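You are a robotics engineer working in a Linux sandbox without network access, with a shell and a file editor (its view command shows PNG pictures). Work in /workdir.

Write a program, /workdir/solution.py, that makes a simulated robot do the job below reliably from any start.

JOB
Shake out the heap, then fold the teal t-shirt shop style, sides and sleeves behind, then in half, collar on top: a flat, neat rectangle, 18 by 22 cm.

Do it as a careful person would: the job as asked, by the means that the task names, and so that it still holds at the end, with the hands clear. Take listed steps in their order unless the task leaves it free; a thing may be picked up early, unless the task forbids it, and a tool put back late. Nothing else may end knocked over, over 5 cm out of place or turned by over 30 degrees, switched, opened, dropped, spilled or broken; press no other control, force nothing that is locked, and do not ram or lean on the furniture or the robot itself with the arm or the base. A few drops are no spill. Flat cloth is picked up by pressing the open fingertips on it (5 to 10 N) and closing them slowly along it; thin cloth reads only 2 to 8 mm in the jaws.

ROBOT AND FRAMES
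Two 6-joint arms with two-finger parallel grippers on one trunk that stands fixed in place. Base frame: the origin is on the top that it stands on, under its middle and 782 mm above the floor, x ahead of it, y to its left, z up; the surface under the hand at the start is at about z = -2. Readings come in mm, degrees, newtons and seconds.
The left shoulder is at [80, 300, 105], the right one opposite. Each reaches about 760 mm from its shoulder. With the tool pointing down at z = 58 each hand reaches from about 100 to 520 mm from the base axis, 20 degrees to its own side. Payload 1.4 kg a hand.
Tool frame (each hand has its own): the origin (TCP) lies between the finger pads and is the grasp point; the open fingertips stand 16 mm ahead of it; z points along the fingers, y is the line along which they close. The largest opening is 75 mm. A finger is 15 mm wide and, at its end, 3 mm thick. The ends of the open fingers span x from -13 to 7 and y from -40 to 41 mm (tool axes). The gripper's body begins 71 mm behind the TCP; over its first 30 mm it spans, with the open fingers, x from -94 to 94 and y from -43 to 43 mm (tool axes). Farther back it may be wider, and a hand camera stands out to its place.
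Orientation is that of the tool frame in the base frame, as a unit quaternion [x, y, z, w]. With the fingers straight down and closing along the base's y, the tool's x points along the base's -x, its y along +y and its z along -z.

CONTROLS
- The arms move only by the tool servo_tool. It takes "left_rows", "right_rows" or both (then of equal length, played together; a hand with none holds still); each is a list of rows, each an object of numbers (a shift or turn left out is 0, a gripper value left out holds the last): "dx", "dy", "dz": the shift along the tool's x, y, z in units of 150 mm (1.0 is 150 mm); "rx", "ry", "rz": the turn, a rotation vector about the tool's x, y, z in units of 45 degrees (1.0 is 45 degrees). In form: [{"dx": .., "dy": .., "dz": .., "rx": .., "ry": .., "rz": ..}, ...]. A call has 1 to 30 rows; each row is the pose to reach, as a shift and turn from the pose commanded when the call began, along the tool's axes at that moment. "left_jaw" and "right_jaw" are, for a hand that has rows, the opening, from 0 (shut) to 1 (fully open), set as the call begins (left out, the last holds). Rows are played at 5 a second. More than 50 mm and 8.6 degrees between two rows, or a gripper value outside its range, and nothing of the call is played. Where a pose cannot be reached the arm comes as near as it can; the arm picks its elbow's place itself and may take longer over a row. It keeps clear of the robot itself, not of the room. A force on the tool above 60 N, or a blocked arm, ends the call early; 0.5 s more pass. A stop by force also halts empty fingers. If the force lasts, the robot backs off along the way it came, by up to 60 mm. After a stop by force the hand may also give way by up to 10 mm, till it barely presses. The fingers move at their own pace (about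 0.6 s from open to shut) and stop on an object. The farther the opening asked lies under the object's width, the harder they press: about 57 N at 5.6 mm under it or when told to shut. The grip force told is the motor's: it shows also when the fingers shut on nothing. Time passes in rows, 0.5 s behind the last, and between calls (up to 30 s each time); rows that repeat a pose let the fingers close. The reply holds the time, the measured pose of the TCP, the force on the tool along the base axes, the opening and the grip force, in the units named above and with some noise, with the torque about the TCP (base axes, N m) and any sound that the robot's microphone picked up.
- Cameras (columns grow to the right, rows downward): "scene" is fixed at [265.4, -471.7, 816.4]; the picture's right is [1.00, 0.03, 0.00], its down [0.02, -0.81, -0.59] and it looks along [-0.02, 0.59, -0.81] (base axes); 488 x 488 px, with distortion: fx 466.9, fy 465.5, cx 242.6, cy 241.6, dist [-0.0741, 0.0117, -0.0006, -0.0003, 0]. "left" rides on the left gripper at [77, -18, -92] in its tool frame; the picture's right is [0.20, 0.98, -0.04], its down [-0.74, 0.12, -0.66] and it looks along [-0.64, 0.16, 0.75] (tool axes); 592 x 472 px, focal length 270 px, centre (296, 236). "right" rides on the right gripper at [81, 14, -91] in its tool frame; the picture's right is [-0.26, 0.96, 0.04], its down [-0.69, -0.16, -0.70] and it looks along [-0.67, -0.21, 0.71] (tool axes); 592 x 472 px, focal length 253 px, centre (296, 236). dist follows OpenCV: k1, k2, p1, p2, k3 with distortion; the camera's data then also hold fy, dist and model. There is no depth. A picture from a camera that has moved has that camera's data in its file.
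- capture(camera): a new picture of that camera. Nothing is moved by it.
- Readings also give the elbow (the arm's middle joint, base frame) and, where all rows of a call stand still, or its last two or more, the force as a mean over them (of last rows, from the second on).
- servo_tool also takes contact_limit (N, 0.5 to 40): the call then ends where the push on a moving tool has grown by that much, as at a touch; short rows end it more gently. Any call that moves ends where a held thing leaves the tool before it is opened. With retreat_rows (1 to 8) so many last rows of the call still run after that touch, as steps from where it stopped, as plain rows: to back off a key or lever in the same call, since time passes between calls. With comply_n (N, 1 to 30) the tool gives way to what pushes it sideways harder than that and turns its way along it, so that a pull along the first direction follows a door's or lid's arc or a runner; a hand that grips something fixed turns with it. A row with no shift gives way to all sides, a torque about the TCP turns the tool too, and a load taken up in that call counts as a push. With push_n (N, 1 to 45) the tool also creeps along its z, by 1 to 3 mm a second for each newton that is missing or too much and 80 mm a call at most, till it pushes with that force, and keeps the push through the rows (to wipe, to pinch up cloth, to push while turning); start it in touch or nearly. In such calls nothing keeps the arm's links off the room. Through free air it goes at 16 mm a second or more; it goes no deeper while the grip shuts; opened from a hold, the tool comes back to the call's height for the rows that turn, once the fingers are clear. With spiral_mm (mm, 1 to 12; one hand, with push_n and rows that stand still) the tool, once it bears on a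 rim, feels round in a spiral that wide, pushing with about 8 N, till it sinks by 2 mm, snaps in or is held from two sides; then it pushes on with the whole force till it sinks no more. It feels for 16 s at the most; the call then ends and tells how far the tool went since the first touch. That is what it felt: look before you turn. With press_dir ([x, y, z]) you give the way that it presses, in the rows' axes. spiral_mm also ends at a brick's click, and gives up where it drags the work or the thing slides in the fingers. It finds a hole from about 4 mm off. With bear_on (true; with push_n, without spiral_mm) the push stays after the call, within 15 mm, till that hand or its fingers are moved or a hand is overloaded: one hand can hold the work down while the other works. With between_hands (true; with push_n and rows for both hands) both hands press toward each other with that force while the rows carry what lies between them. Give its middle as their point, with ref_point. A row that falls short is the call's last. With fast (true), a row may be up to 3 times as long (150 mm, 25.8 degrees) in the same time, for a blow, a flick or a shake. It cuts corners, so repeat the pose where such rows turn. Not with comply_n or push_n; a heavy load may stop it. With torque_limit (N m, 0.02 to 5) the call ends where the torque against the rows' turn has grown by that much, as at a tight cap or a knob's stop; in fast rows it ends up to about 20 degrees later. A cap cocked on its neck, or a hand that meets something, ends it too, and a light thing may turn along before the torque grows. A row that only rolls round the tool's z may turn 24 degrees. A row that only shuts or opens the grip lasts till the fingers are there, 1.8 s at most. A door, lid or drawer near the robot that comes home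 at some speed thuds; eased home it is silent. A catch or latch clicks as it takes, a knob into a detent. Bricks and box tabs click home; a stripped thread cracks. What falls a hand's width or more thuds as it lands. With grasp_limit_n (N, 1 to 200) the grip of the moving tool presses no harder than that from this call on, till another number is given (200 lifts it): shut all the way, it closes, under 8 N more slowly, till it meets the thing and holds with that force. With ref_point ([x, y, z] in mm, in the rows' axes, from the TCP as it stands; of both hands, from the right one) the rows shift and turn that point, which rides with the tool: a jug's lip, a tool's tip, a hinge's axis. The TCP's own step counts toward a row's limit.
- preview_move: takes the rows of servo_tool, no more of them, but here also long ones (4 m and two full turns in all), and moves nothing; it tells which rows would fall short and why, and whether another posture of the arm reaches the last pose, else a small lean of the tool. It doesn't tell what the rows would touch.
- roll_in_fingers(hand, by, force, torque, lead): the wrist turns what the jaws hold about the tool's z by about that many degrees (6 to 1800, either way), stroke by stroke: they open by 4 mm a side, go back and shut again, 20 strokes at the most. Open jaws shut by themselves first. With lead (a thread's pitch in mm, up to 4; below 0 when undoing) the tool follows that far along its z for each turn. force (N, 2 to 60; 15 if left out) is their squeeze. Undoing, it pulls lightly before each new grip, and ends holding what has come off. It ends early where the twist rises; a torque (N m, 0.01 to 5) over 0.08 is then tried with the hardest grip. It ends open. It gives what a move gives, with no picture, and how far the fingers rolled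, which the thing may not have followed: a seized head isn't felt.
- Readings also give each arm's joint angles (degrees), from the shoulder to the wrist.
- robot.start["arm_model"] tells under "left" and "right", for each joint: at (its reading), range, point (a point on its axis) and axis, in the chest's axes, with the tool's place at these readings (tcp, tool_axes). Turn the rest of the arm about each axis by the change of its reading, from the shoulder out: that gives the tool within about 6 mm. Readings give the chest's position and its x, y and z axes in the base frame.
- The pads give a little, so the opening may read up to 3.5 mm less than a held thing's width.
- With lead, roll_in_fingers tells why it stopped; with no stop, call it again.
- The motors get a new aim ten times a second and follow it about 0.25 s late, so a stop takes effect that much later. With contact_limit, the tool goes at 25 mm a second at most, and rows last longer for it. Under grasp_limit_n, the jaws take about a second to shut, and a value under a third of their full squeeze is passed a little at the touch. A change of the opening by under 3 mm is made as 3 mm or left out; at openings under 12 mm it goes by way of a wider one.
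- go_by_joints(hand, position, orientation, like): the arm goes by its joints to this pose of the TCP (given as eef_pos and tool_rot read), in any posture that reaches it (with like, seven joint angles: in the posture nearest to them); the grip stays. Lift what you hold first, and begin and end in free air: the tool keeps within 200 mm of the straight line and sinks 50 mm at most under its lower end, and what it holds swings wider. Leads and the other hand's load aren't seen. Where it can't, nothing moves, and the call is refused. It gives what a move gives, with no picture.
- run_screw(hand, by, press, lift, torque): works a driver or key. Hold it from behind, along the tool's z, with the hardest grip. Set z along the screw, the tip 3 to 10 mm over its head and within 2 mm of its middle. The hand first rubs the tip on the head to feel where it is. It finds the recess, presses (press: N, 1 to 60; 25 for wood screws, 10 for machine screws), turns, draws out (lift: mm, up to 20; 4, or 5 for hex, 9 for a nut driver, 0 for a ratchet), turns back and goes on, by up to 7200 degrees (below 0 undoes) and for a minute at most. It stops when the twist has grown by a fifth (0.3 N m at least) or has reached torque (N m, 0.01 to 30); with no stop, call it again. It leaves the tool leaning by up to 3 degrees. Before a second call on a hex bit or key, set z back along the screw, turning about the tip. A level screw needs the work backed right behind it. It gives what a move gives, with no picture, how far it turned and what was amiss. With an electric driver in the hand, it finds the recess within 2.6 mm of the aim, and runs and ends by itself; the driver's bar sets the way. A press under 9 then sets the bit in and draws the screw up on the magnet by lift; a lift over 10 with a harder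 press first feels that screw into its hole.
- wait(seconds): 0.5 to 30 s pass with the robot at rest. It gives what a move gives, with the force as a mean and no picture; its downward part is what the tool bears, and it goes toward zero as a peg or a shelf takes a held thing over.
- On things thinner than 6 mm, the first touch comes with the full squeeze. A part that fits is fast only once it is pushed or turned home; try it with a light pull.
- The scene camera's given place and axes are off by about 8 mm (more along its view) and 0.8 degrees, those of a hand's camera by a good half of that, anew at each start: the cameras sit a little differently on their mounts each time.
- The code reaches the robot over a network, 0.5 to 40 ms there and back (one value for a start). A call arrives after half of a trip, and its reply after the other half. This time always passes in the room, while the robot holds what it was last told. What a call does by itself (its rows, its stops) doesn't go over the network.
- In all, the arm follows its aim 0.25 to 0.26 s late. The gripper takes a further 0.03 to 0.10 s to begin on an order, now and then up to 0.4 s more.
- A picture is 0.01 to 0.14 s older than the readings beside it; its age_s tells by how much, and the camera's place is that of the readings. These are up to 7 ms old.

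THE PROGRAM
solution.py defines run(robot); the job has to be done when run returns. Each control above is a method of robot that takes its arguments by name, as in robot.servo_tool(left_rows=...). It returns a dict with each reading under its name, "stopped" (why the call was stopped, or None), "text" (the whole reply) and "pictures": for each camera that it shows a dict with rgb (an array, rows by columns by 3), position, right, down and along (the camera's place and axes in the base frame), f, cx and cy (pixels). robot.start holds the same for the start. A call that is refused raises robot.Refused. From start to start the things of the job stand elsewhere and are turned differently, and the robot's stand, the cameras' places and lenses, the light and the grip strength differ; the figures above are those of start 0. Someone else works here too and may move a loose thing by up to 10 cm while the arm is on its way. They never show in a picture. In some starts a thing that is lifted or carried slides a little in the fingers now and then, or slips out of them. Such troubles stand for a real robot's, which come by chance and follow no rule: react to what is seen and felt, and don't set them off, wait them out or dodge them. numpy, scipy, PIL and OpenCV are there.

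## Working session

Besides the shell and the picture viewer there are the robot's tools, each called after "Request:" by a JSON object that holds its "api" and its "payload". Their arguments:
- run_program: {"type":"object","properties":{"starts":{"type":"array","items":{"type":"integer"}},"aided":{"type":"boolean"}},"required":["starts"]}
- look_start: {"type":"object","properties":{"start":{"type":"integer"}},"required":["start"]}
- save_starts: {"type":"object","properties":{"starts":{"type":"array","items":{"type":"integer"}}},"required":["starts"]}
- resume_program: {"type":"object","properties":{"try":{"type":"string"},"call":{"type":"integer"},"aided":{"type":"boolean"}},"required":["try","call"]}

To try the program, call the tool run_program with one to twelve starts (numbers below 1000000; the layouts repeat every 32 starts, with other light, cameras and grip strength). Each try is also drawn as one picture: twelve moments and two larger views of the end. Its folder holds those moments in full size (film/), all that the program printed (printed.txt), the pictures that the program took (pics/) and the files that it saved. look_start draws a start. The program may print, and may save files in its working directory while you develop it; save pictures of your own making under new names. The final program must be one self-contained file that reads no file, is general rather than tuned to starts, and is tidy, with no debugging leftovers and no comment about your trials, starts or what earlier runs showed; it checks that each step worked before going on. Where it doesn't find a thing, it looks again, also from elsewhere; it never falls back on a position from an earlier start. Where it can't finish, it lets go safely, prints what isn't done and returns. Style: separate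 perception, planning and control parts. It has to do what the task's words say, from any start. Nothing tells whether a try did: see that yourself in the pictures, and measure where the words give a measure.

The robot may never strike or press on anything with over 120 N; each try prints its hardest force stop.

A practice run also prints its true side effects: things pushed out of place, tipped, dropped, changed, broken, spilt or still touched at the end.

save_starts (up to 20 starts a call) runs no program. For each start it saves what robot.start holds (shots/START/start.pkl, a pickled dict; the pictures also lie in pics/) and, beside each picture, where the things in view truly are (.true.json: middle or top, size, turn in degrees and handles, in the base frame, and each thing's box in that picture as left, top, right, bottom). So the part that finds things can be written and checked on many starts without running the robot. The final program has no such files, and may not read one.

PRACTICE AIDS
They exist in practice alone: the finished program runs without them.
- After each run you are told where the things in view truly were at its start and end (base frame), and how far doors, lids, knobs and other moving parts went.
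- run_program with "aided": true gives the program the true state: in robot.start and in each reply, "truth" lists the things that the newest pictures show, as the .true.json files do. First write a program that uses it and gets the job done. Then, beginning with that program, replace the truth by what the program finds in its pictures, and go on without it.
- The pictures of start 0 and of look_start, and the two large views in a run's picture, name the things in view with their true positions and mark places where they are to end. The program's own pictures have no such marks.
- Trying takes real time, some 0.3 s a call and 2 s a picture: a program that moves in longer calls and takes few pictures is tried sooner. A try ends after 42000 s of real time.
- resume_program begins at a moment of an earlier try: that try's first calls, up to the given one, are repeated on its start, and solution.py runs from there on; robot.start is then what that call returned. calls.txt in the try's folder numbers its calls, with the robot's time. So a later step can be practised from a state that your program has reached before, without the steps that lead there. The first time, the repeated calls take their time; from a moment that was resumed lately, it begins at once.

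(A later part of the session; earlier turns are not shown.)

```bash
cd /workdir && ls src dev runs && wc -l src/* && cat build.sh && cat src/00_head.py src/10_arm.py
```

```text
dev:
after.sh
calib0.py
calib1.py
caps.py
chain.py
ctl0.py
e.py
ed.py
exp1.py
exp2.py
exp3.py
exp4.py
exp5.py
exp6.py
fake.py
feas.py
fit.py
info.py
kin.py
layouts.pkl
lib.py
looks.py
mont.py
probe1.py
probe2.py
probe3.py
probe4.py
probe5.py
replay.py
res.py
sc.py
sheet.py
show.py
skills.py
src_v018
sum.sh
t1.py
t10.py
t11.py
t12.py
t13.py
t14.py
t15.py
t2.py
t3.py
t4.py
t5.py
t6.py
t7.py
t8.py
t9.py
vcat.py
why.py
wrap.py
zoom.py

runs:
002_start1
004_start0
005_start2
005_start5
005_start7
005_start8
006_start5
006_start7
006_start8
007_start5
007_start7
007_start8
008_start0
008_start19
008_start30
008_start4
008_start5
009_start0
009_start19
009_start30
009_start4
009_start5
009_start8
010_start5
011_start4
012_start4
013_start4
014_start4
015_start4
016_start0
016_start1
016_start10
016_start11
016_start12
016_start13
016_start14
016_start2
016_start3
016_start6
016_start7
016_start9
017_start13
017_start2
018_start0
018_start1
018_start10
018_start11
018_start12
018_start13
018_start14
018_start2
018_start3
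018_start6
018_start7
018_start9
019_start3
020_start3
021_start3
022_start3
023_start3
024_start3
025_start3
026_start3
027_start3
028_start3
029_start3

src:
00_head.py
10_arm.py
20_camera.py
25_cloth.py
30_motion.py
35_places.py
38_choice.py
39_folds.py
40_control.py
45_skills.py
   26 src/00_head.py
  145 src/10_arm.py
  203 src/20_camera.py
  261 src/25_cloth.py
  151 src/30_motion.py
  125 src/35_places.py
  174 src/38_choice.py
  108 src/39_folds.py
  120 src/40_control.py
  137 src/45_skills.py
 1450 total
#!/bin/bash
# usage: build.sh [extra file]  -> development build;  build.sh final -> tidy build
cd /workdir
if [ "$1" = final ]; then cat src/*.py > solution.py; else cat src/*.py "$@" dev/wrap.py > solution.py; fi
cat src/*.py > dev/lib.py
python3 -m py_compile solution.py
"""Shakes out a heaped t-shirt and folds it shop style with two arms.

Parts: geometry and arm model, perception, planning, control, and the job's steps.
Lengths are mm in the base frame and angles radians, unless a name says otherwise.
"""
import collections
import contextlib
import functools
import itertools

import cv2
import numpy as np
from scipy import ndimage
from scipy.spatial import cKDTree
from scipy.spatial.transform import Rotation

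HANDS = ("left", "right")
SIDE = {"left": 1.0, "right": -1.0}
OTHER = {"left": "right", "right": "left"}
UP = np.array([0.0, 0.0, 1.0])


class Setback(Exception):
    """A step did not work; the shirt has to be looked at anew."""


# ======================================================================================================
# Geometry and arm model
# ======================================================================================================

def about(axis, angle):
    """The rotation matrix about a coordinate axis, for one angle or an array of them."""
    i, j = (axis + 1) % 3, (axis + 2) % 3
    turn = np.zeros(np.shape(angle) + (3, 3))
    turn[..., axis, axis] = 1
    turn[..., i, i] = turn[..., j, j] = np.cos(angle)
    turn[..., j, i] = np.sin(angle)
    turn[..., i, j] = -turn[..., j, i]
    return turn


rx, ry, rz = (functools.partial(about, axis) for axis in range(3))


def wrap(angle, period=2 * np.pi):
    return (angle + period / 2) % period - period / 2


def norm(v):
    return np.linalg.norm(v, axis=-1)


def unit(v):
    v = np.asarray(v, float)
    return v / max(norm(v), 1e-9)


def across(v):
    """The plane vector a quarter turn to the left of v."""
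    return np.array([-v[1], v[0]])


def heading(v):
    return np.arctan2(v[1], v[0])


def bearing(a):
    return np.array([np.cos(a), np.sin(a)])


def turn_between(a, b):
    return np.arccos(np.clip((np.sum(a * b) - 1) / 2, -1, 1))


SHOULDER = np.array([20.0, 0.0, 105.0])
UPPER_ARM, FOREARM, FOREARM_BEND, WRIST_LINK = 264.0, 252.2, np.radians(13.76), 74.1
WRIST_TO_TCP = np.array([44.0, 0.0, 166.1])
JOINT_LOW = np.radians([-140.0, -40.0, 24.0, -86.0, -86.0, -115.0])
JOINT_HIGH = np.radians([140.0, 115.0, 170.0, 86.0, 86.0, 115.0])
JOINT_HOME = np.radians([0.0, 25.0, 72.0, 83.0, 0.0, 0.0])
MIRROR = {"left": np.ones(6), "right": np.array([-1.0, 1, 1, 1, -1, -1])}
FINGER_TIP = np.array([[-13.0, 0.0, 16.0], [7.0, 0.0, 16.0]])
JAW_SPAN = 75.0
# Spheres (x, y, z, radius) round the hand, in the tool frame, and round the wrist motor, in its link's frame.
HAND_BALLS = np.array([[-3, 0, 2, 16], [-15, 0, -28, 30], [-40, 0, -62, 48], [-44, 0, -88, 62],
                       [-44, 0, -130, 40], [-44, 0, -166, 45], [12, 0, -122, 22], [48, 0, -112, 24],
                       [86, 0, -102, 38]], float)
WRIST_BALLS = np.array([[-62, 0, 0, 52], [-45, 0, -45, 42]], float)
BALL_RADII = np.r_[HAND_BALLS[:, 3], WRIST_BALLS[:, 3], 60, 70, 62, 55, 50, 45, np.full(6, 40.0)]
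WRIST_BALL, FIRST_ARM_BALL = 5, len(HAND_BALLS) + len(WRIST_BALLS)


class Arm:
    """Kinematics of one arm. Joint vectors are motor angles; `offset` is what the links truly differ by."""

    def __init__(self, hand, offset=np.zeros(6)):
        self.hand = hand
        self.base = np.array([60.0, 300.0 * SIDE[hand], 0.0])
        self.origin, self.offset = self.base, np.zeros(6)
        if offset.any():
            self.origin = self.base + self.pose(JOINT_HOME)[0] - self.pose(JOINT_HOME + offset)[0]
            self.offset = offset

    def read(self, reading):
        j, s = reading[self.hand + "_joint angles"], SIDE[self.hand]
        return np.radians([-s * j[0], j[1], j[3], j[4], -s * (j[5] - 90), -s * j[6]])

    def _chain(self, q):
        q = q + self.offset
        yaw = rz(q[0])
        shoulder = self.origin + yaw @ SHOULDER
        elbow = shoulder + yaw @ ry(q[1])[:, 2] * UPPER_ARM
        knuckle = elbow + yaw @ ry(q[1] + q[2] - FOREARM_BEND)[:, 2] * FOREARM
        link = yaw @ ry(q[1] + q[2] + q[3])
        return shoulder, elbow, knuckle, knuckle + link[:, 2] * WRIST_LINK, link, link @ rx(q[4]) @ rz(q[5])

    def pose(self, q):
        """Place and axes of the tool."""
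        *_, wrist, _, axes = self._chain(q)
        return wrist + axes @ WRIST_TO_TCP, axes

    def balls(self, q):
        """Centres of the spheres that cover the arm, in the order of BALL_RADII."""
        shoulder, elbow, knuckle, wrist, link, axes = self._chain(q)
        s = np.arange(6)[:, None] / 5
        return np.vstack([wrist + (WRIST_TO_TCP + HAND_BALLS[:, :3]) @ axes.T, wrist + WRIST_BALLS[:, :3] @ link.T,
                          elbow + s * (knuckle - elbow), shoulder + s * (elbow - shoulder)])

    def solve(self, place, axes):
        """Joints for a pose of the tool, or None."""
        wrist = place - axes @ WRIST_TO_TCP - self.origin
        yaw = heading(wrist)
        local = rz(-yaw) @ axes
        swing = -np.arcsin(np.clip(local[1, 2], -1, 1))
        pitch = (np.arctan2(local[0, 2], local[2, 2]) + 1.2) % (2 * np.pi) - 1.2
        roll = heading((ry(pitch) @ rx(swing)).T @ local[:, 0])
        out = np.hypot(wrist[0], wrist[1]) - SHOULDER[0] - WRIST_LINK * np.sin(pitch)
        lift, bend = self._two_links(out, wrist[2] - SHOULDER[2] - WRIST_LINK * np.cos(pitch), FOREARM)
        q = np.array([yaw, lift, bend + FOREARM_BEND, pitch - lift - bend - FOREARM_BEND, swing, roll]) - self.offset
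        return q if allowed(q) else None

    def solve_place(self, place, wrists):
        """For rows of the three wrist joints: the joints that put the TCP at a place, and the tool's axes."""
        flex, swing, roll = (wrists + self.offset[3:]).T
        link = ry(flex)
        hand = link @ rx(swing) @ rz(roll)
        x, y, z = (ry(-FOREARM_BEND)[:, 2] * FOREARM + link[:, :, 2] * WRIST_LINK + hand @ WRIST_TO_TCP).T
        aim = place - self.origin
        out = np.sqrt(np.maximum(aim[0] ** 2 + aim[1] ** 2 - y ** 2, 0))
        lift, bend = self._two_links(np.where(out > 0, out, np.nan) - SHOULDER[0], aim[2] - SHOULDER[2], np.hypot(x, z))
        yaw, bend = heading(aim) - np.arctan2(y, out), bend - np.arctan2(x, z)
        return np.c_[yaw, lift, bend, flex, swing, roll] - self.offset, rz(yaw) @ ry(lift + bend) @ hand

    @staticmethod
    def _two_links(out, rise, second):
        c = (out ** 2 + rise ** 2 - UPPER_ARM ** 2 - second ** 2) / (2 * UPPER_ARM * second)
        bend = np.arccos(np.where(np.abs(c) < 0.985, c, np.nan))
        return np.arctan2(out, rise) - np.arctan2(second * np.sin(bend), UPPER_ARM + second * c), bend


def allowed(q):
    return np.all((q >= JOINT_LOW - 1e-6) & (q <= JOINT_HIGH + 1e-6), axis=-1)


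NOMINAL = {hand: Arm(hand) for hand in HANDS}


def gap_between(balls_a, balls_b):
    return (norm(balls_a[:, None] - balls_b) - BALL_RADII[:, None] - BALL_RADII).min()
```

```bash
cd /workdir && cat src/20_camera.py
```

```text
# ======================================================================================================
# Perception: cameras and their calibration on the table's grain
# ======================================================================================================

CELL, MAP_CORNER, MAP_SHAPE = 2.0, np.array([780.0, 560.0]), (410, 530)
MAP_X, MAP_Y = np.meshgrid(*(np.float32(c - CELL * np.arange(n)) for c, n in zip(MAP_CORNER, MAP_SHAPE)),
                           indexing="ij")
SPHERE = np.array([unit(np.array(c) - 1) for c in np.ndindex(3, 3, 3)])


def cell_to_xy(cells):
    return MAP_CORNER - CELL * np.asarray(cells, float)[..., ::-1]


def xy_to_cell(xy):
    return ((MAP_CORNER - np.asarray(xy, float)[..., :2]) / CELL)[..., ::-1]


def disc(radius):
    size = 2 * int(round(radius / CELL)) + 1
    return cv2.getStructuringElement(cv2.MORPH_ELLIPSE, (size, size))


def grow(mask, radius):
    """Dilates a map mask by so many mm; erodes it where the radius is below 0."""
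    return (cv2.dilate if radius > 0 else cv2.erode)(mask.astype(np.uint8), disc(abs(radius))) > 0


class View:
    """One picture with its camera's model and the pixels that the robot does not hide."""

    def __init__(self, camera, picture, reading):
        self.camera = camera
        self.rgb = np.ascontiguousarray(picture["rgb"])
        self.focal = np.array([picture["f"], picture.get("fy", picture["f"])])
        self.centre = np.array([picture["cx"], picture["cy"]])
        self.k1, self.k2 = picture.get("dist", (0.0, 0.0))[:2]
        axes = np.array([picture["right"], picture["down"], picture["along"]]).T
        self.given = np.array(picture["position"], float), Rotation.from_matrix(axes).as_matrix()
        self.place, self.axes = self.given
        self.joints = {hand: NOMINAL[hand].read(reading) for hand in HANDS}
        self.free = np.full(self.rgb.shape[:2], 255, np.uint8)
        for solid in self._robot_solids(reading):
            pixels, depth = self.project(solid)
            if np.sum(depth > 5) > 2:
                outline = cv2.convexHull(np.clip(pixels[depth > 5], -9000, 9000).astype(np.int32))
                cv2.fillConvexPoly(self.free, outline, 0)

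    def _robot_solids(self, reading):
        yield UP * 30 + 62 * SPHERE
        yield np.vstack([UP * z + 30 * SPHERE for z in (60, 300)])
        for hand, arm in NOMINAL.items():
            first = FIRST_ARM_BALL if hand == self.camera else 0
            for centre, radius in zip(arm.balls(self.joints[hand])[first:], BALL_RADII[first:]):
                yield centre + radius * SPHERE
            yield np.vstack([arm.base + UP * z + 45 * SPHERE for z in (30, 70)])
        if self.camera in HANDS:
            tcp, axes = NOMINAL[self.camera].pose(self.joints[self.camera])
            finger = np.array([(x, y, z) for xs, ys, z in (((-14, 11), (-5, 8), 20), ((-70, -10), (-5, 30), -46),
                                                           ((-70, -10), (-5, 30), -70)) for x in xs for y in ys], float)
            finger[:, 1] += reading[self.camera + "_width"] / 2
            body = np.array(list(itertools.product((-85, -8), (-55, 55), (-60, -125))))
            for solid in (finger, finger * [1, -1, 1], body):
                yield tcp + solid @ axes.T

    def project(self, points):
        local = (points - self.place) @ self.axes
        plain = local[..., :2] / np.maximum(local[..., 2:], 1)
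        if self.k1:
            r2 = np.minimum(np.sum(plain ** 2, -1, keepdims=True), 1.0)
            plain = plain * (1 + self.k1 * r2 + self.k2 * r2 ** 2)
        return plain * self.focal + self.centre, local[..., 2]

    def rays_to(self, xy, z):
        """Directions, in the camera's frame, toward points of a level plane."""
        return (np.c_[xy, np.full(len(xy), z)] - self.place) @ self.axes

    def on_plane(self, z):
        """The picture laid on the map at height z, and where it is seen."""
        pixels, depth = self.project(np.dstack([MAP_X, MAP_Y, np.full(MAP_SHAPE, z, np.float32)]))
        pixels[depth < 1] = -9
        flat = cv2.remap(np.dstack([self.rgb, self.free]), pixels.astype(np.float32), None, cv2.INTER_LINEAR)
        return flat[..., :3].astype(np.float32), flat[..., 3] > 250


def grain(view, z):
    """Contrast-normalised texture of the bare table in a view, and where it is valid."""
    rgb, seen = view.on_plane(z)
    bare = rgb[..., 2] < 0.95 * np.maximum(rgb[..., 0], 0.8 * rgb[..., 1])
    valid = grow(seen & bare & (np.abs(MAP_Y) < 440) & (MAP_X < 680), -4).astype(np.float32)

    def blur(image, sigma):
        return cv2.GaussianBlur(image * valid, (0, 0), sigma) / (cv2.GaussianBlur(valid, (0, 0), sigma) + 1e-4)

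    grey = np.log(rgb.mean(-1) + 10)
    detail = blur(grey, 0.7) - blur(grey, 3)
    return detail / np.sqrt(blur(detail ** 2, 3) + 1e-4) * valid, valid


def match_grain(first, second, reach, half=18):
    """Pairs of map places that show the same patch of table in two textures, or None."""
    (a, a_valid), (b, b_valid) = first, second
    b = np.pad(b, reach)
    pairs = []
    for i, j in itertools.product(*(range(half, n - half, 24) for n in MAP_SHAPE)):
        patch = np.s_[i - half:i + half + 1, j - half:j + half + 1]
        if a_valid[patch].mean() < 0.8 or b_valid[patch].mean() < 0.6:
            continue
        around = b[i - half:i + half + 1 + 2 * reach, j - half:j + half + 1 + 2 * reach]
        score = cv2.matchTemplate(around, a[patch], cv2.TM_CCORR) / (np.sum(a[patch] ** 2) + 1e-6)
        _, top, _, (u, v) = cv2.minMaxLoc(score)
        if top > 0.35 and 0 < u < 2 * reach and 0 < v < 2 * reach:
            du, dv = (0.5 * (lo - hi) / (lo - 2 * top + hi - 1e-9)
                      for lo, hi in ((score[v, u - 1], score[v, u + 1]), (score[v - 1, u], score[v + 1, u])))
            pairs.append(((j, i), (j + u + du - reach, i + v + dv - reach)))
    if len(pairs) < 10:
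        return None
    pairs = np.array(pairs, np.float32)
    fit, agree = cv2.findHomography(pairs[:, 0], pairs[:, 1], cv2.RANSAC, 1.2)
    if fit is None or agree.sum() < max(10, 0.3 * len(pairs)):
        return None
    return cell_to_xy(pairs[agree.ravel() > 0])


class Calibration:
    """Table height, joint offsets and camera mounts, adjusted till all views agree on the table's grain."""

    HAND_SPREAD = np.r_[np.radians([0.2, 0.2, 0.2, 2.5, 2, 2]), np.radians([0.3] * 3), [4.0] * 3]
    SCENE_SPREAD = np.r_[np.radians([0.5] * 3), 6, 6, 8]
    PLAY_SPREAD = np.radians([0.1, 0.1, 0.1, 0.3, 0.3, 0.3])
    SPREAD = np.r_[4.0, HAND_SPREAD, HAND_SPREAD, SCENE_SPREAD]
    SLOTS = {"left": np.arange(1, 13), "right": np.arange(13, 25), "scene": np.arange(25, 31)}
    TABLE_GUESS = -4.0

    def __init__(self):
        self.values = np.zeros(len(self.SPREAD))

    @property
    def table(self):
        return self.TABLE_GUESS + self.values[0]

    def arm(self, hand):
        return Arm(hand, self.values[self.SLOTS[hand]][:6])

    def correct(self, view):
        view.place, view.axes = self._camera(view, np.r_[self.values[self.SLOTS[view.camera]], np.zeros(6)])
        return view

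    def fit(self, views):
        """Adjusts the values; tells whether both hands' pictures could be tied together."""
        for reach in (36, 6):
            textures = [grain(self.correct(view), self.table) for view in views]
            links = []
            for i, j in itertools.combinations(range(len(views)), 2):
                pairs = match_grain(textures[i], textures[j], reach)
                if pairs is not None:
                    links.append([(k, views[k].rays_to(pairs[:, n], self.table)) for n, k in enumerate((i, j))])
            tied = [views[k].camera for link in links for k, _ in link]
            if min(tied.count(hand) for hand in HANDS) < 6:
                return False
            self._adjust(views, links)
        return True

    @staticmethod
    def _camera(view, x):
        place, axes = view.given
        if view.camera == "scene":
            return place + x[3:6], Rotation.from_rotvec(x[:3]).as_matrix() @ axes
        q = view.joints[view.camera]
        read_tcp, read_axes = NOMINAL[view.camera].pose(q)
        tcp, tool = Arm(view.camera, x[:6]).pose(q + x[12:])
        turn = tool @ read_axes.T
        return tcp + turn @ (place - read_tcp) + tool @ x[9:12], turn @ axes @ Rotation.from_rotvec(x[6:9]).as_matrix()

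    def _adjust(self, views, links, step=1e-3):
        def hit(camera, rays, z):
            way = rays @ camera[1].T
            return camera[0][:2] + way[:, :2] * (z - camera[0][2]) / way[:, 2:]

        shared = len(self.SPREAD)
        spread = np.r_[self.SPREAD, np.tile(self.PLAY_SPREAD, len(views))]
        slots = [np.r_[self.SLOTS[view.camera], shared + 6 * i + np.arange(6)] for i, view in enumerate(views)]
        x = np.zeros(len(spread))
        for tolerance in (30, 15, 6, 2, 2):
            z = self.TABLE_GUESS + x[0] * spread[0]
            cameras = [[self._camera(view, (x[k] + nudge) * spread[k]) for nudge in step * np.eye(len(k) + 1)[:, 1:]]
                       for view, k in zip(views, slots)]
            normal, slope = np.eye(len(x)), -x
            for link in links:
                jacobian, miss = np.zeros((len(link[0][1]), 2, len(x))), 0
                for sign, (i, rays) in zip((1, -1), link):
                    hits = np.array([hit(camera, rays, z) for camera in cameras[i]])
                    miss = miss + sign * hits[0]
                    jacobian[:, :, slots[i]] += sign * (hits[1:] - hits[0]).transpose(1, 2, 0) / step
                    jacobian[:, :, 0] += sign * (hit(cameras[i][0], rays, z + spread[0]) - hits[0])
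                weight = 0.25 / (1 + (norm(miss) / tolerance) ** 2)
                weighted = (jacobian * weight[:, None, None]).reshape(-1, len(x))
                normal += weighted.T @ jacobian.reshape(-1, len(x))
                slope = slope - weighted.T @ miss.ravel()
            x = x + np.linalg.solve(normal, slope)
        self.values = (x * spread)[:shared]
```

```bash
cd /workdir && cat src/25_cloth.py
```

```text
# ======================================================================================================
# Perception: the shirt on the table
# ======================================================================================================

def tints(rgb):
    """Logarithmic green-over-red and blue-over-green of a picture."""
    level = np.log(np.asarray(rgb, np.float32) + 8)
    return level[..., 1] - level[..., 0], level[..., 2] - level[..., 1]


def is_teal(rgb):
    green, blue = tints(rgb)
    return (green > 0.14) & (blue > -0.55 * green - 0.02) & (blue < 0.7 * green)


def is_foreign(rgb):
    """Colours that the wooden table does not have."""
    green, blue = tints(rgb)
    return (green > 0.1) | (green + blue > 0.35)


def is_robot(rgb):
    green, blue = tints(rgb)
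    return (np.abs(green) < 0.13) & (np.abs(blue) < 0.15) & (rgb.mean(-1) < 105)


def largest_part(mask):
    count, labels, stats, _ = cv2.connectedComponentsWithStats(mask.astype(np.uint8))
    return labels == 1 + np.argmax(stats[1:, cv2.CC_STAT_AREA]) if count > 1 else np.zeros_like(mask, bool)


def evenly(polygon, spacing=4.0):
    """Evenly spaced places round a polygon."""
    edge = np.vstack([polygon, polygon[:1]])
    way = np.r_[0, np.cumsum(norm(np.diff(edge, axis=0)))]
    at = np.linspace(0, way[-1], max(int(way[-1] / spacing), 8), endpoint=False)
    return np.c_[np.interp(at, way, edge[:, 0]), np.interp(at, way, edge[:, 1])]


def outline_of(mask):
    """The outer edge of a map mask, anticlockwise seen from above."""
    contours, _ = cv2.findContours(mask.astype(np.uint8), cv2.RETR_EXTERNAL, cv2.CHAIN_APPROX_NONE)
    return evenly(ndimage.gaussian_filter1d(cell_to_xy(max(contours, key=len)[:, 0]), 1.5, axis=0, mode="wrap"))


def sample(image, xy):
    cells = np.round(xy_to_cell(xy)).astype(int)
    return image[np.clip(cells[..., 1], 0, MAP_SHAPE[0] - 1), np.clip(cells[..., 0], 0, MAP_SHAPE[1] - 1)]


def normals_of(outline, reach=3):
    """Outward directions along an anticlockwise outline."""
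    along = np.roll(outline, -reach, 0) - np.roll(outline, reach, 0)
    return np.c_[along[:, 1], -along[:, 0]] / np.maximum(norm(along), 1e-9)[:, None]


def distance_to(mask):
    return CELL * np.minimum(cv2.distanceTransform((~mask).astype(np.uint8), cv2.DIST_L2, 5), 500)


def paint(polygon):
    return cv2.fillPoly(np.zeros(MAP_SHAPE, np.uint8), [np.round(8 * xy_to_cell(polygon)).astype(np.int32)], 1, shift=3) > 0


class Cloth:
    """The shirt's footprint on the table, merged from several views, and the other things round it."""

    def __init__(self, views, table, earlier=None):
        self.views = views
        self.layers = [(rgb, seen & ~is_robot(rgb)) for rgb, seen in (view.on_plane(table + 4) for view in views)]
        self.looks = sum(seen.astype(int) for _, seen in self.layers)
        self.teal = largest_part(grow(grow(self._agreed(is_teal, 2), 4), -4))
        self.mask = ndimage.binary_fill_holes(self.teal)
        self.print_area = self.unteal_area(self.mask)
        self.others = np.where(grow(self.mask, 12), earlier is not None and earlier.others, self._agreed(is_foreign, 8))
        self.standing = self.others & self._agreed(lambda rgb: tints(rgb)[1] > 0.1, 6)
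        self.area = self.mask.sum() * CELL ** 2
        if self.area > 0:
            self.middle = np.array([MAP_X[self.mask].mean(), MAP_Y[self.mask].mean()], float)
            self.outline = outline_of(self.mask)
            self.normals = normals_of(self.outline)

    def _agreed(self, test, least):
        votes = sum((test(rgb) & seen).astype(int) for rgb, seen in self.layers)
        return grow(grow(votes > 0.6 * self.looks, -least), least)

    def unteal_area(self, within):
        return np.sum(grow(within & ~self.teal & (self.looks > 0), -4)) * CELL ** 2

    def fully_seen(self):
        return self.area > 0 and np.mean(sample(self.looks, self.outline + 12 * self.normals) < 2) < 0.03

    def ends(self):
        """The two places on the edge that lie farthest apart."""
        apart = norm(self.outline[:, None] - self.outline)
        return self.outline[list(np.unravel_index(apart.argmax(), apart.shape))]

    def inward(self, xy, radius=45.0):
        """The direction from a place on the edge into the cloth."""
        near = self.mask & (np.hypot(MAP_X - xy[0], MAP_Y - xy[1]) < radius)
        return unit(np.array([MAP_X[near].mean(), MAP_Y[near].mean()]) - xy if near.any() else self.middle - xy)

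    def corners(self, radius=40.0):
        """Places where the edge juts out, each with the angle that the cloth fills round it."""
        kernel = disc(radius).astype(np.float32)
        filled = 2 * np.pi * sample(cv2.filter2D(self.mask.astype(np.float32), -1, kernel / kernel.sum()), self.outline)
        filled = ndimage.gaussian_filter1d(filled, 1.0, mode="wrap")
        sharpest = (filled == ndimage.minimum_filter1d(filled, 19, mode="wrap")) & (filled < np.radians(160))
        return list(zip(self.outline[sharpest], filled[sharpest]))

    def edge_near(self, xy):
        return self.outline[norm(self.outline - xy).argmin()]


# Half of the flat shirt, as (across, from the hem up); the other half is its mirror image.
HEM_CORNER, ARMPIT, CUFF_LOW, CUFF_HIGH, SHOULDER_END, NECK_SIDE, NECK = HALF_SHIRT = np.array(
    [[156.0, 0], [156, 250], [193, 231], [245, 306], [153, 377], [53, 430], [0, 419]])
PATTERN = np.vstack([HALF_SHIRT, HALF_SHIRT[-2::-1] * [-1, 1]])
PATTERN_AREA = cv2.contourArea(PATTERN.astype(np.float32))
PATTERN_MIDDLE = np.array([0.0, 215.0])
PATTERN_EDGE = evenly(PATTERN)
FOLDED_WIDTH, FOLDED_LENGTH = 180.0, 220.0
CREASE = FOLDED_WIDTH / 2 - 1


def shape_with(folded):
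    """The pattern's edge when the given sides (1, -1) are folded in."""
    low, high = (side * CREASE if side in folded else side * np.inf for side in (-1, 1))
    return evenly(np.c_[np.clip(PATTERN_EDGE[:, 0], low, high), PATTERN_EDGE[:, 1]])


class Layout:
    """Where the flat pattern lies on the table: its middle, the heading from collar to hem, and its size."""

    def __init__(self, middle, hemward, scale=1.0):
        self.middle, self.hemward, self.scale = np.asarray(middle, float), hemward, scale
        self.axes = np.array([across(bearing(hemward)), -bearing(hemward)])

    def place(self, points):
        return self.middle + self.scale * (np.asarray(points, float) - PATTERN_MIDDLE) @ self.axes

    def local(self, xy):
        return PATTERN_MIDDLE + (xy - self.middle) @ self.axes.T / self.scale


class Match:
    """The layout of the pattern that best explains a footprint, and how well it does.

    With `hemward`, the shirt is known to lie at about that heading, with the sides in `folded` folded in.
    """

    def __init__(self, cloth, hemward=None, folded=()):
        self.cloth, self.folded = cloth, folded
        self.shape = shape_with(folded)
        self.normals = normals_of(self.shape, 2)
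        self.layout = max(map(self._refine, self._guesses(hemward)), key=self._score)
        self.inside = paint(self.layout.place(self.shape))
        self.cover = np.sum(self.inside & cloth.mask) / self.inside.sum()
        self.spill = np.sum(cloth.mask & ~grow(self.inside, 8)) / self.inside.sum()
        self.on_edge = self._agreement(self.layout) > 0.5
        self.is_open = self.cover > 0.62 and self.on_edge.mean() > 0.33
        self.face_up = bool(cloth.print_area > 400) if self.is_open else None

    def follows(self, a, b):
        """The share of the pattern's edge from corner a to corner b along which the cloth's edge runs."""
        return self.on_edge[norm(self.shape - a) + norm(self.shape - b) < norm(a - b) + 0.1].mean()

    def hem_shows(self):
        sides = [self.follows(HEM_CORNER * (side, 1), ARMPIT * (side, 1)) for side in (1, -1)]
        return self.cover > 0.42 and self.spill < 0.06 and self.follows(-HEM_CORNER, HEM_CORNER) > 0.6 and min(sides) > 0.3

    def edge_at(self, point, is_corner=False):
        """The place on the cloth's edge that stands for a point of the pattern."""
        xy = self.layout.place(point)
        return self.cloth.edge_near(xy + 40 * is_corner * unit(xy - self.layout.middle))

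    def flaw(self):
        """How far the cloth juts out of the shape or falls short of it; spread sleeves are left out."""
        def counts(points):
            side = np.sign(points[:, 0])
            return np.isin(side, self.folded) | (side * points[:, 0] < 110) | (points[:, 1] < 170)

        short = sample(distance_to(self.cloth.mask), self.layout.place(self.shape[counts(self.shape)]))
        jut = sample(distance_to(self.inside), self.cloth.outline[counts(self.layout.local(self.cloth.outline))])
        return max(np.percentile(short, 96), np.percentile(jut, 98))

    def sleeve_tip(self, side):
        """The upper corner of a cuff as a point of the layout, or None where the sleeve is tucked in."""
        for tip, angle in self.cloth.corners():
            point = self.layout.local(tip)
            if norm(point - CUFF_HIGH * (side, 1)) < 55 and point[1] > 278 and angle < np.radians(130):
                return point
        return None

    def crease_at(self, side, lengths):
        """How far a folded side's edge truly lies from the middle line, at so many mm from the hem."""
        u, v = self.layout.local(self.cloth.outline).T
        on_crease = (side * self.cloth.normals @ self.layout.axes[0] > 0.8) & (v > 15) & (v < 380)
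        if on_crease.sum() < 20:
            raise Setback("a folded side is not straight")
        return side * np.polyval(np.polyfit(v[on_crease], u[on_crease], 1), lengths)

    def _guesses(self, about_heading, count=12, step=8.0):
        outline, normals = self.cloth.outline[::2] - self.cloth.middle, self.cloth.normals[::2]
        headings = np.radians(range(0, 360, 4)) if about_heading is None else about_heading + np.radians(range(-40, 41, 4))
        bins = np.arange(-240, 241, step)
        peaks = []
        for hemward in headings:
            trial = Layout((0, 0), hemward)
            i, j = np.nonzero(normals @ (self.normals[::2] @ trial.axes).T > np.cos(np.radians(15)))
            shifts = outline[i] - trial.place(self.shape[::2])[j]
            votes = cv2.GaussianBlur(np.histogram2d(*shifts.T, bins=(bins, bins))[0], (0, 0), 1.2)
            _, top, _, cell = cv2.minMaxLoc(votes.T)
            peaks.append((top, Layout(self.cloth.middle + bins[list(cell)] + step / 2, hemward)))
        tops = np.array([top for top, _ in peaks])
        best = np.flatnonzero(tops == ndimage.maximum_filter1d(tops, 3, mode="wrap"))
        return [peaks[k][1] for k in best[np.argsort(-tops[best])][:count]]

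    def _pairs(self, layout):
        """For each place on the pattern's edge: the offset to the cloth's edge, and how alike they run."""
        edge, normals = layout.place(self.shape), self.normals @ layout.axes
        nearest = cKDTree(self.cloth.outline).query(edge)[1]
        alike = np.clip((np.sum(normals * self.cloth.normals[nearest], 1) - 0.8) / 0.15, 0, 1)
        return edge, normals, self.cloth.outline[nearest] - edge, alike

    def _refine(self, layout):
        for tolerance in (20, 14, 10, 7, 7):
            edge, normals, offset, alike = self._pairs(layout)
            arm = edge - layout.middle
            jacobian = np.c_[normals, arm[:, 0] * normals[:, 1] - arm[:, 1] * normals[:, 0], np.sum(arm * normals, 1)]
            weighted = jacobian.T * alike * np.exp(-0.5 * (norm(offset) / tolerance) ** 2)
            prior = np.array([0.5, 0.5, 1e4, 1e6])
            change = np.linalg.solve(weighted @ jacobian + np.diag(prior),
                                     weighted @ np.sum(offset * normals, 1) + prior * [0, 0, 0, 1 - layout.scale])
            layout = Layout(layout.middle + change[:2], layout.hemward + change[2],
                            np.clip(layout.scale + change[3], 0.93, 1.07))
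        return layout

    def _agreement(self, layout):
        _, _, offset, alike = self._pairs(layout)
        return alike * np.exp(-0.5 * (norm(offset) / 10) ** 2)

    def _score(self, layout):
        spill = np.sum(self.cloth.mask & ~paint(layout.place(self.shape))) * CELL ** 2
        return self._agreement(layout).mean() - (0.5 if self.folded else 2) * spill / PATTERN_AREA


class Packet:
    """Measures of the folded shirt."""

    def __init__(self, cloth):
        hull = cv2.convexHull(cloth.outline.astype(np.float32))
        self.width, self.length = sorted(cv2.minAreaRect(hull)[1])
        self.fill = cv2.contourArea(hull) / (self.width * self.length)
        self.front_shows = cloth.unteal_area(grow(paint(hull[:, 0]), -20)) > 600

    def is_neat(self, tolerance):
        return (max(abs(self.width - FOLDED_WIDTH), abs(self.length - FOLDED_LENGTH)) < tolerance
                and self.fill > 0.85 and self.front_shows)
```

```bash
cd /workdir && cat src/30_motion.py src/35_places.py
```

```text
# ======================================================================================================
# Planning: postures and paths
# ======================================================================================================

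ARM_GAP, HOVER = 25.0, 70.0
ROW_SHIFT, ROW_TURN = 48.0, np.radians(8.3)
WRIST_GRID = np.radians(list(itertools.product(range(1, 86, 12), range(-45, 46, 15), range(-96, 97, 16))))
WRIST_NUDGES = np.radians(list(itertools.product(range(-9, 10, 3), repeat=3)))
Grip = collections.namedtuple("Grip", "xy axes")


def tool_axes(facing, lean=0.0):
    """Fingers down with the camera looking toward the heading `facing`, then swung out that way by `lean`."""
    return rz(facing) @ ry(np.pi - lean)


def posture(hand, degrees):
    return np.radians(degrees) * MIRROR[hand]


PARKED = {hand: posture(hand, (20, -25, 88, 85, 30, -100)) for hand in HANDS}


class Space:
    """Knows where the arms may be, and finds postures and paths there."""

    def __init__(self, calibration):
        self.arms = {hand: calibration.arm(hand) for hand in HANDS}
        self.table = calibration.table

    def margin(self, hand, q):
        """Least room between an arm and the table, the mast, its own foot and axis, and the room's sides."""
        arm = self.arms[hand]
        balls = arm.balls(q)
        ahead, radii = balls[:FIRST_ARM_BALL], BALL_RADII[:FIRST_ARM_BALL]
        foot = np.vstack([balls[-6:-2], arm.base + UP * 20, arm.base + UP * 60])
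        low = balls[:, 2] - BALL_RADII < 300
        return min((ahead[2:, 2] - radii[2:]).min() - self.table + 8,
                   (norm(balls[:, :2]) - BALL_RADII - np.where(balls[:, 2] - BALL_RADII < 90, 66, 36)).min(),
                   (norm(ahead[:, None] - foot) - radii[:, None]).min() - 44,
                   norm((balls[0] - arm.base)[:2]) - 150,
                   (balls[WRIST_BALL] - arm.base)[:2] @ bearing(q[0]) - 55,
                   385 - (np.abs(balls[low, 1]) + BALL_RADII[low]).max())

    def gap(self, joints):
        return gap_between(*(self.arms[hand].balls(joints[hand]) for hand in HANDS))

    def outward(self, hand, place):
        return heading(place[:2] - self.arms[hand].base[:2])

    def solve(self, hand, place, axes):
        q = self.arms[hand].solve(np.asarray(place, float), axes)
        return q if q is not None and self.margin(hand, q) > 0 else None

    def nearest(self, hand, place, axes):
        """Joints for a place, with the tool turned away from the wanted axes as little as the arm needs."""
        best = self.solve(hand, place, axes)
        if best is not None:
            return best
        wrists = WRIST_GRID
        for _ in range(2):
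            joints, tools = self.arms[hand].solve_place(place, wrists)
            usable = allowed(joints)
            likeness = np.sum(tools[usable] * axes * [0.2, 0.4, 1.0], axis=(1, 2)) - 0.2 * joints[usable, 4] ** 2
            best = next((q for q in joints[usable][np.argsort(-likeness)[:800]] if self.margin(hand, q) > 0), None)
            if best is None:
                raise Setback("a place is out of reach")
            wrists = best[3:] + WRIST_NUDGES
        return best

    def touching(self, xy, axes, height=0.0):
        """The TCP's place when the fingertips stand over xy, `height` above the table."""
        tips = FINGER_TIP @ axes.T
        return np.r_[xy - tips.mean(0)[:2], self.table + height - tips[:, 2].min()]

    def over(self, hand, xy, axes, height):
        """Joints that put the fingertips over xy, with the tool as near to the wanted axes as may be."""
        for _ in range(2):
            q = self.nearest(hand, self.touching(np.asarray(xy, float), axes, height), axes)
            axes = self.arms[hand].pose(q)[1]
        return q

    def stations(self, grips, height):
        return {hand: self.over(hand, *grip, height) for hand, grip in grips.items()}

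    def pinches(self, hand, xy, closing, slack=np.radians(30), lean=np.radians(10)):
        """Grips at xy with the jaws about along `closing`, best first, with their costs."""
        found = []
        for flip, twist in itertools.product((-1, 1), np.arange(-slack, slack + 1e-6, np.radians(15))):
            facing = heading(closing) + flip * np.pi / 2 + twist
            for tilt in sorted(np.radians(np.arange(-30, 46, 5)), key=lambda a: abs(a - lean)):
                axes = tool_axes(facing, tilt)
                q = self.solve(hand, self.touching(xy, axes, -6), axes)
                if q is not None and self.solve(hand, self.touching(xy, axes, 25), axes) is not None:
                    found.append((abs(twist) + abs(tilt - lean) + 0.25 * q[5] ** 2, Grip(xy, axes)))
                    break
        return sorted(found, key=lambda item: item[0])

    def path(self, start, goal, straight=True, pace=1.0):
        """Rows of joints for both arms from start to goal; with `straight` the TCPs keep to lines."""
        def between(hand, s):
            q = start[hand] + s * (goal[hand] - start[hand])
            if straight and s < 1:
                a, b = ends[hand]
                on_line = self.arms[hand].solve_place(a + s * (b - a), q[None, 3:])[0][0]
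                return on_line if allowed(on_line) else q
            return q

        def strain(hand, rows):
            poses = [NOMINAL[hand].pose(q) for q in rows]
            return max(max(norm(b[0] - a[0]) / (ROW_SHIFT * pace), turn_between(a[1], b[1]) / (ROW_TURN * max(pace, 1)))
                       for a, b in zip(poses, poses[1:]))

        ends = {hand: [self.arms[hand].pose(q[hand])[0] for q in (start, goal)] for hand in goal}
        count = 1
        while count < 200:
            rows = {hand: [between(hand, k / count) for k in range(1, count + 1)] for hand in goal}
            worst = max(strain(hand, [start[hand]] + rows[hand]) for hand in goal)
            if worst <= 1:
                return [{**start, **{hand: rows[hand][k] for hand in goal}} for k in range(count)]
            count = max(count + 1, int(count * worst))
        if straight:
            return self.path(start, goal, False, pace)
        raise Setback("no path was found")

    def is_clear(self, start, rows):
        """Whether rows keep their distances, or at least come no nearer than the start is."""
        least_gap = min(ARM_GAP, self.gap(start) - 3)
        least = {hand: min(0.0, self.margin(hand, start[hand])) - 6 for hand in HANDS}
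        return all(self.gap(row) > least_gap and all(self.margin(hand, row[hand]) > least[hand] for hand in HANDS)
                   for row in rows)

    def detour(self, start, goal, straight, pace, depth=3):
        """A path that is bent, where an arm would be cramped on it, by turning the tool."""
        rows = self.path(start, goal, straight, pace)
        room = [min(self.margin(hand, row[hand]) for hand in goal) for row in rows[:-1]]
        if depth and min(room, default=0) < -4:
            with contextlib.suppress(Setback):
                worst = rows[np.argmin(room)]
                via = {hand: self.nearest(hand, *self.arms[hand].pose(worst[hand])) for hand in goal}
                return (self.detour(start, via, straight, pace, depth - 1)
                        + self.detour({**start, **via}, goal, straight, pace, depth - 1))
        return rows

    def route(self, start, stations, straight=True, pace=1.0):
        rows = []
        for goal in stations:
            rows += self.detour(rows[-1] if rows else start, goal, straight, pace)
        return rows


# ======================================================================================================
# Planning: where the shirt is laid
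# ======================================================================================================

def excess(value, limit, tolerance):
    return np.maximum((value - limit) / tolerance, 0) ** 2


class Ground:
    """Maps of how badly each place suits lying cloth, a pinch or letting go; 1 is about the limit."""

    def __init__(self, cloth):
        self.to_others = distance_to(cloth.others)
        to_mast = np.hypot(MAP_X, MAP_Y)
        reach = {hand: np.hypot(MAP_X - arm.base[0], MAP_Y - arm.base[1]) for hand, arm in NOMINAL.items()}
        self.lying = (excess(to_mast, 90, -30) + sum(excess(r, 110, -45) for r in reach.values())
                      + excess(MAP_X, 555, 35) + excess(MAP_X, 80, -50) + excess(np.abs(MAP_Y), 350, 35)
                      + 0.15 * excess(self.to_others, 20, -20) + excess(distance_to(cloth.standing), 45, -25))
        self.drop, self.pinch = {}, {}
        for hand, arm in NOMINAL.items():
            past_mast = (arm.base[0] * SIDE[hand] * -MAP_Y + abs(arm.base[1]) * MAP_X) / np.maximum(reach[hand], 1)
            cramped = (excess(reach[hand], 225, -55) + excess(reach[OTHER[hand]], 220, -60) + excess(to_mast, 190, -60)
                       + excess(past_mast, 150, -45) * (reach[hand] > 230) + excess(np.abs(MAP_Y), 260, 45))
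            self.drop[hand] = cramped + excess(reach[hand], 520, 100)
            self.pinch[hand] = cramped + excess(reach[hand], 450, 120) + excess(self.to_others, 85, -45)
        self.pinch[None] = np.minimum(*self.pinch.values())

    def best_layouts(self, headings, shape, needs):
        """For each heading the best layout and its cost, cheapest first. `needs` pairs maps with pattern points."""
        middles = np.array(list(itertools.product(range(200, 440, 10), range(-100, 230, 10))), float)
        found = []
        for hemward in headings:
            turned = Layout((0, 0), hemward)
            cost = sample(self.lying, middles[:, None] + turned.place(shape)).max(1) ** 2
            for image, point in needs:
                cost = cost + sample(image, middles + turned.place(point)) ** 2
            cost = np.sqrt(cost) + 1e-4 * norm(middles - (320, 50))
            found.append((cost.min(), Layout(middles[cost.argmin()], hemward)))
        return sorted(found, key=lambda item: item[0])


class Hold:
    """Both hands carry the shirt. The hold's frame has x forward and the left hand on its y axis."""

    def __init__(self, space, grips, cloth_middle):
        self.space, self.grips = space, grips
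        line = grips["left"].xy - grips["right"].xy
        self.middle, self.span = grips["right"].xy + line / 2, norm(line)
        self.turn = wrap(heading(line) - np.pi / 2)
        self.axes = {hand: rz(-self.turn) @ grips[hand].axes for hand in HANDS}
        self.cloth_side = np.sign((cloth_middle - self.middle) @ bearing(self.turn))

    def at(self, middle, height, turn=0.0, slack=0.0, flip=0.0):
        """Joints of both arms. With `flip` 1 the jaws' line is mirrored, as when the shirt is turned over."""
        sideways = across(bearing(turn)) * (self.span - slack) / 2
        for apart in np.radians([0, 8, 16, 24, 32]):
            joints = {hand: self.space.over(hand, middle + SIDE[hand] * sideways, rz(turn) @ rx(-SIDE[hand] * apart)
                                            @ rz(-2 * flip * wrap(heading(axes[:, 1]), np.pi / 2)) @ axes, height)
                      for hand, axes in self.axes.items()}
            if self.space.gap(joints) > ARM_GAP + 3:
                return joints
        raise Setback("the arms would meet")

    def flips(self, lay):
        return float(self.cloth_side == lay.sense)

    def aloft(self, lay, ahead=0.0, slack=10.0):
        """Where the shirt hangs free to be shaken."""
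        return self.at(SHAKE_SPOT + (ahead, 0), max(lay.depth + 80, 430), 0.0, slack, self.flips(lay) / 2)

    def lifting(self, lay):
        return [self.at(self.middle + share * (SHAKE_SPOT - self.middle), height, (1 - share) * self.turn, 10 * share,
                        share * self.flips(lay) / 2) for share, height in ((0.2, 70), (0.5, 160), (0.8, 280))] + [self.aloft(lay)]

    def can_lift(self, lay):
        with contextlib.suppress(Setback):
            start = self.space.stations(self.grips, 10)
            return self.space.is_clear(start, self.space.route(start, self.lifting(lay)))
        return False

    def way_down(self, lay):
        """Rows from aloft to the start of a lay, those of the lay, and whether it swings; None if there is no way."""
        with contextlib.suppress(Setback):
            space, start = self.space, self.aloft(lay)
            first, swing, rest = lay.legs(self)
            lead, rows = space.route(start, [first]), space.route(first, swing, pace=3)
            rows += space.route(rows[-1] if rows else first, rest)
            if space.is_clear(start, lead + rows):
                return lead, rows, bool(swing)
        return None


class Lay:
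    """The path that lays a hanging shirt down: it ends with the hold's middle at `end`, going along `way`."""

    # Rows of a swing, as (ahead of its turning point, above the height at which the shirt just touches).
    SWING = np.array([(230, 75), (115, 75), (0, 65), (0, 45), (15, -35), (55, -150), (110, -235)])

    def __init__(self, layout, held, shape):
        ends = {hand: layout.place(point) for hand, point in held.items()}
        self.layout, self.end = layout, (ends["left"] + ends["right"]) / 2
        self.turn = wrap(heading(ends["left"] - ends["right"]) - np.pi / 2)
        ahead = (layout.place(shape) - self.end) @ bearing(self.turn)
        self.sense = -np.sign(ahead.mean())
        self.way, self.depth = self.sense * bearing(self.turn), np.abs(ahead).max()

    def legs(self, hold):
        """The station to start from, those of the swing (none where there is room to drag), and the slow ones."""
        def station(back, height, share=0.5):
            return hold.at(self.end - back * self.way, height, self.turn, flip=share * hold.flips(self))

        landing = [station(75, 50, 1), station(0, 10, 1)]
        for back in np.arange(self.depth + 20, self.depth - 150, -15):
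            try:
                if back >= self.depth - 10:
                    return (station(back, self.depth + 45), [],
                            [station(back - 10, self.depth - 10), station(back / 2, self.depth / 2 - 15)] + landing)
                swing = [station(back - ahead, self.depth + above * min(1, self.depth / 425))
                         for ahead, above in self.SWING]
                return swing[0], swing[1:], landing
            except Setback:
                continue
        raise Setback("there is no room to lay the shirt down")
```

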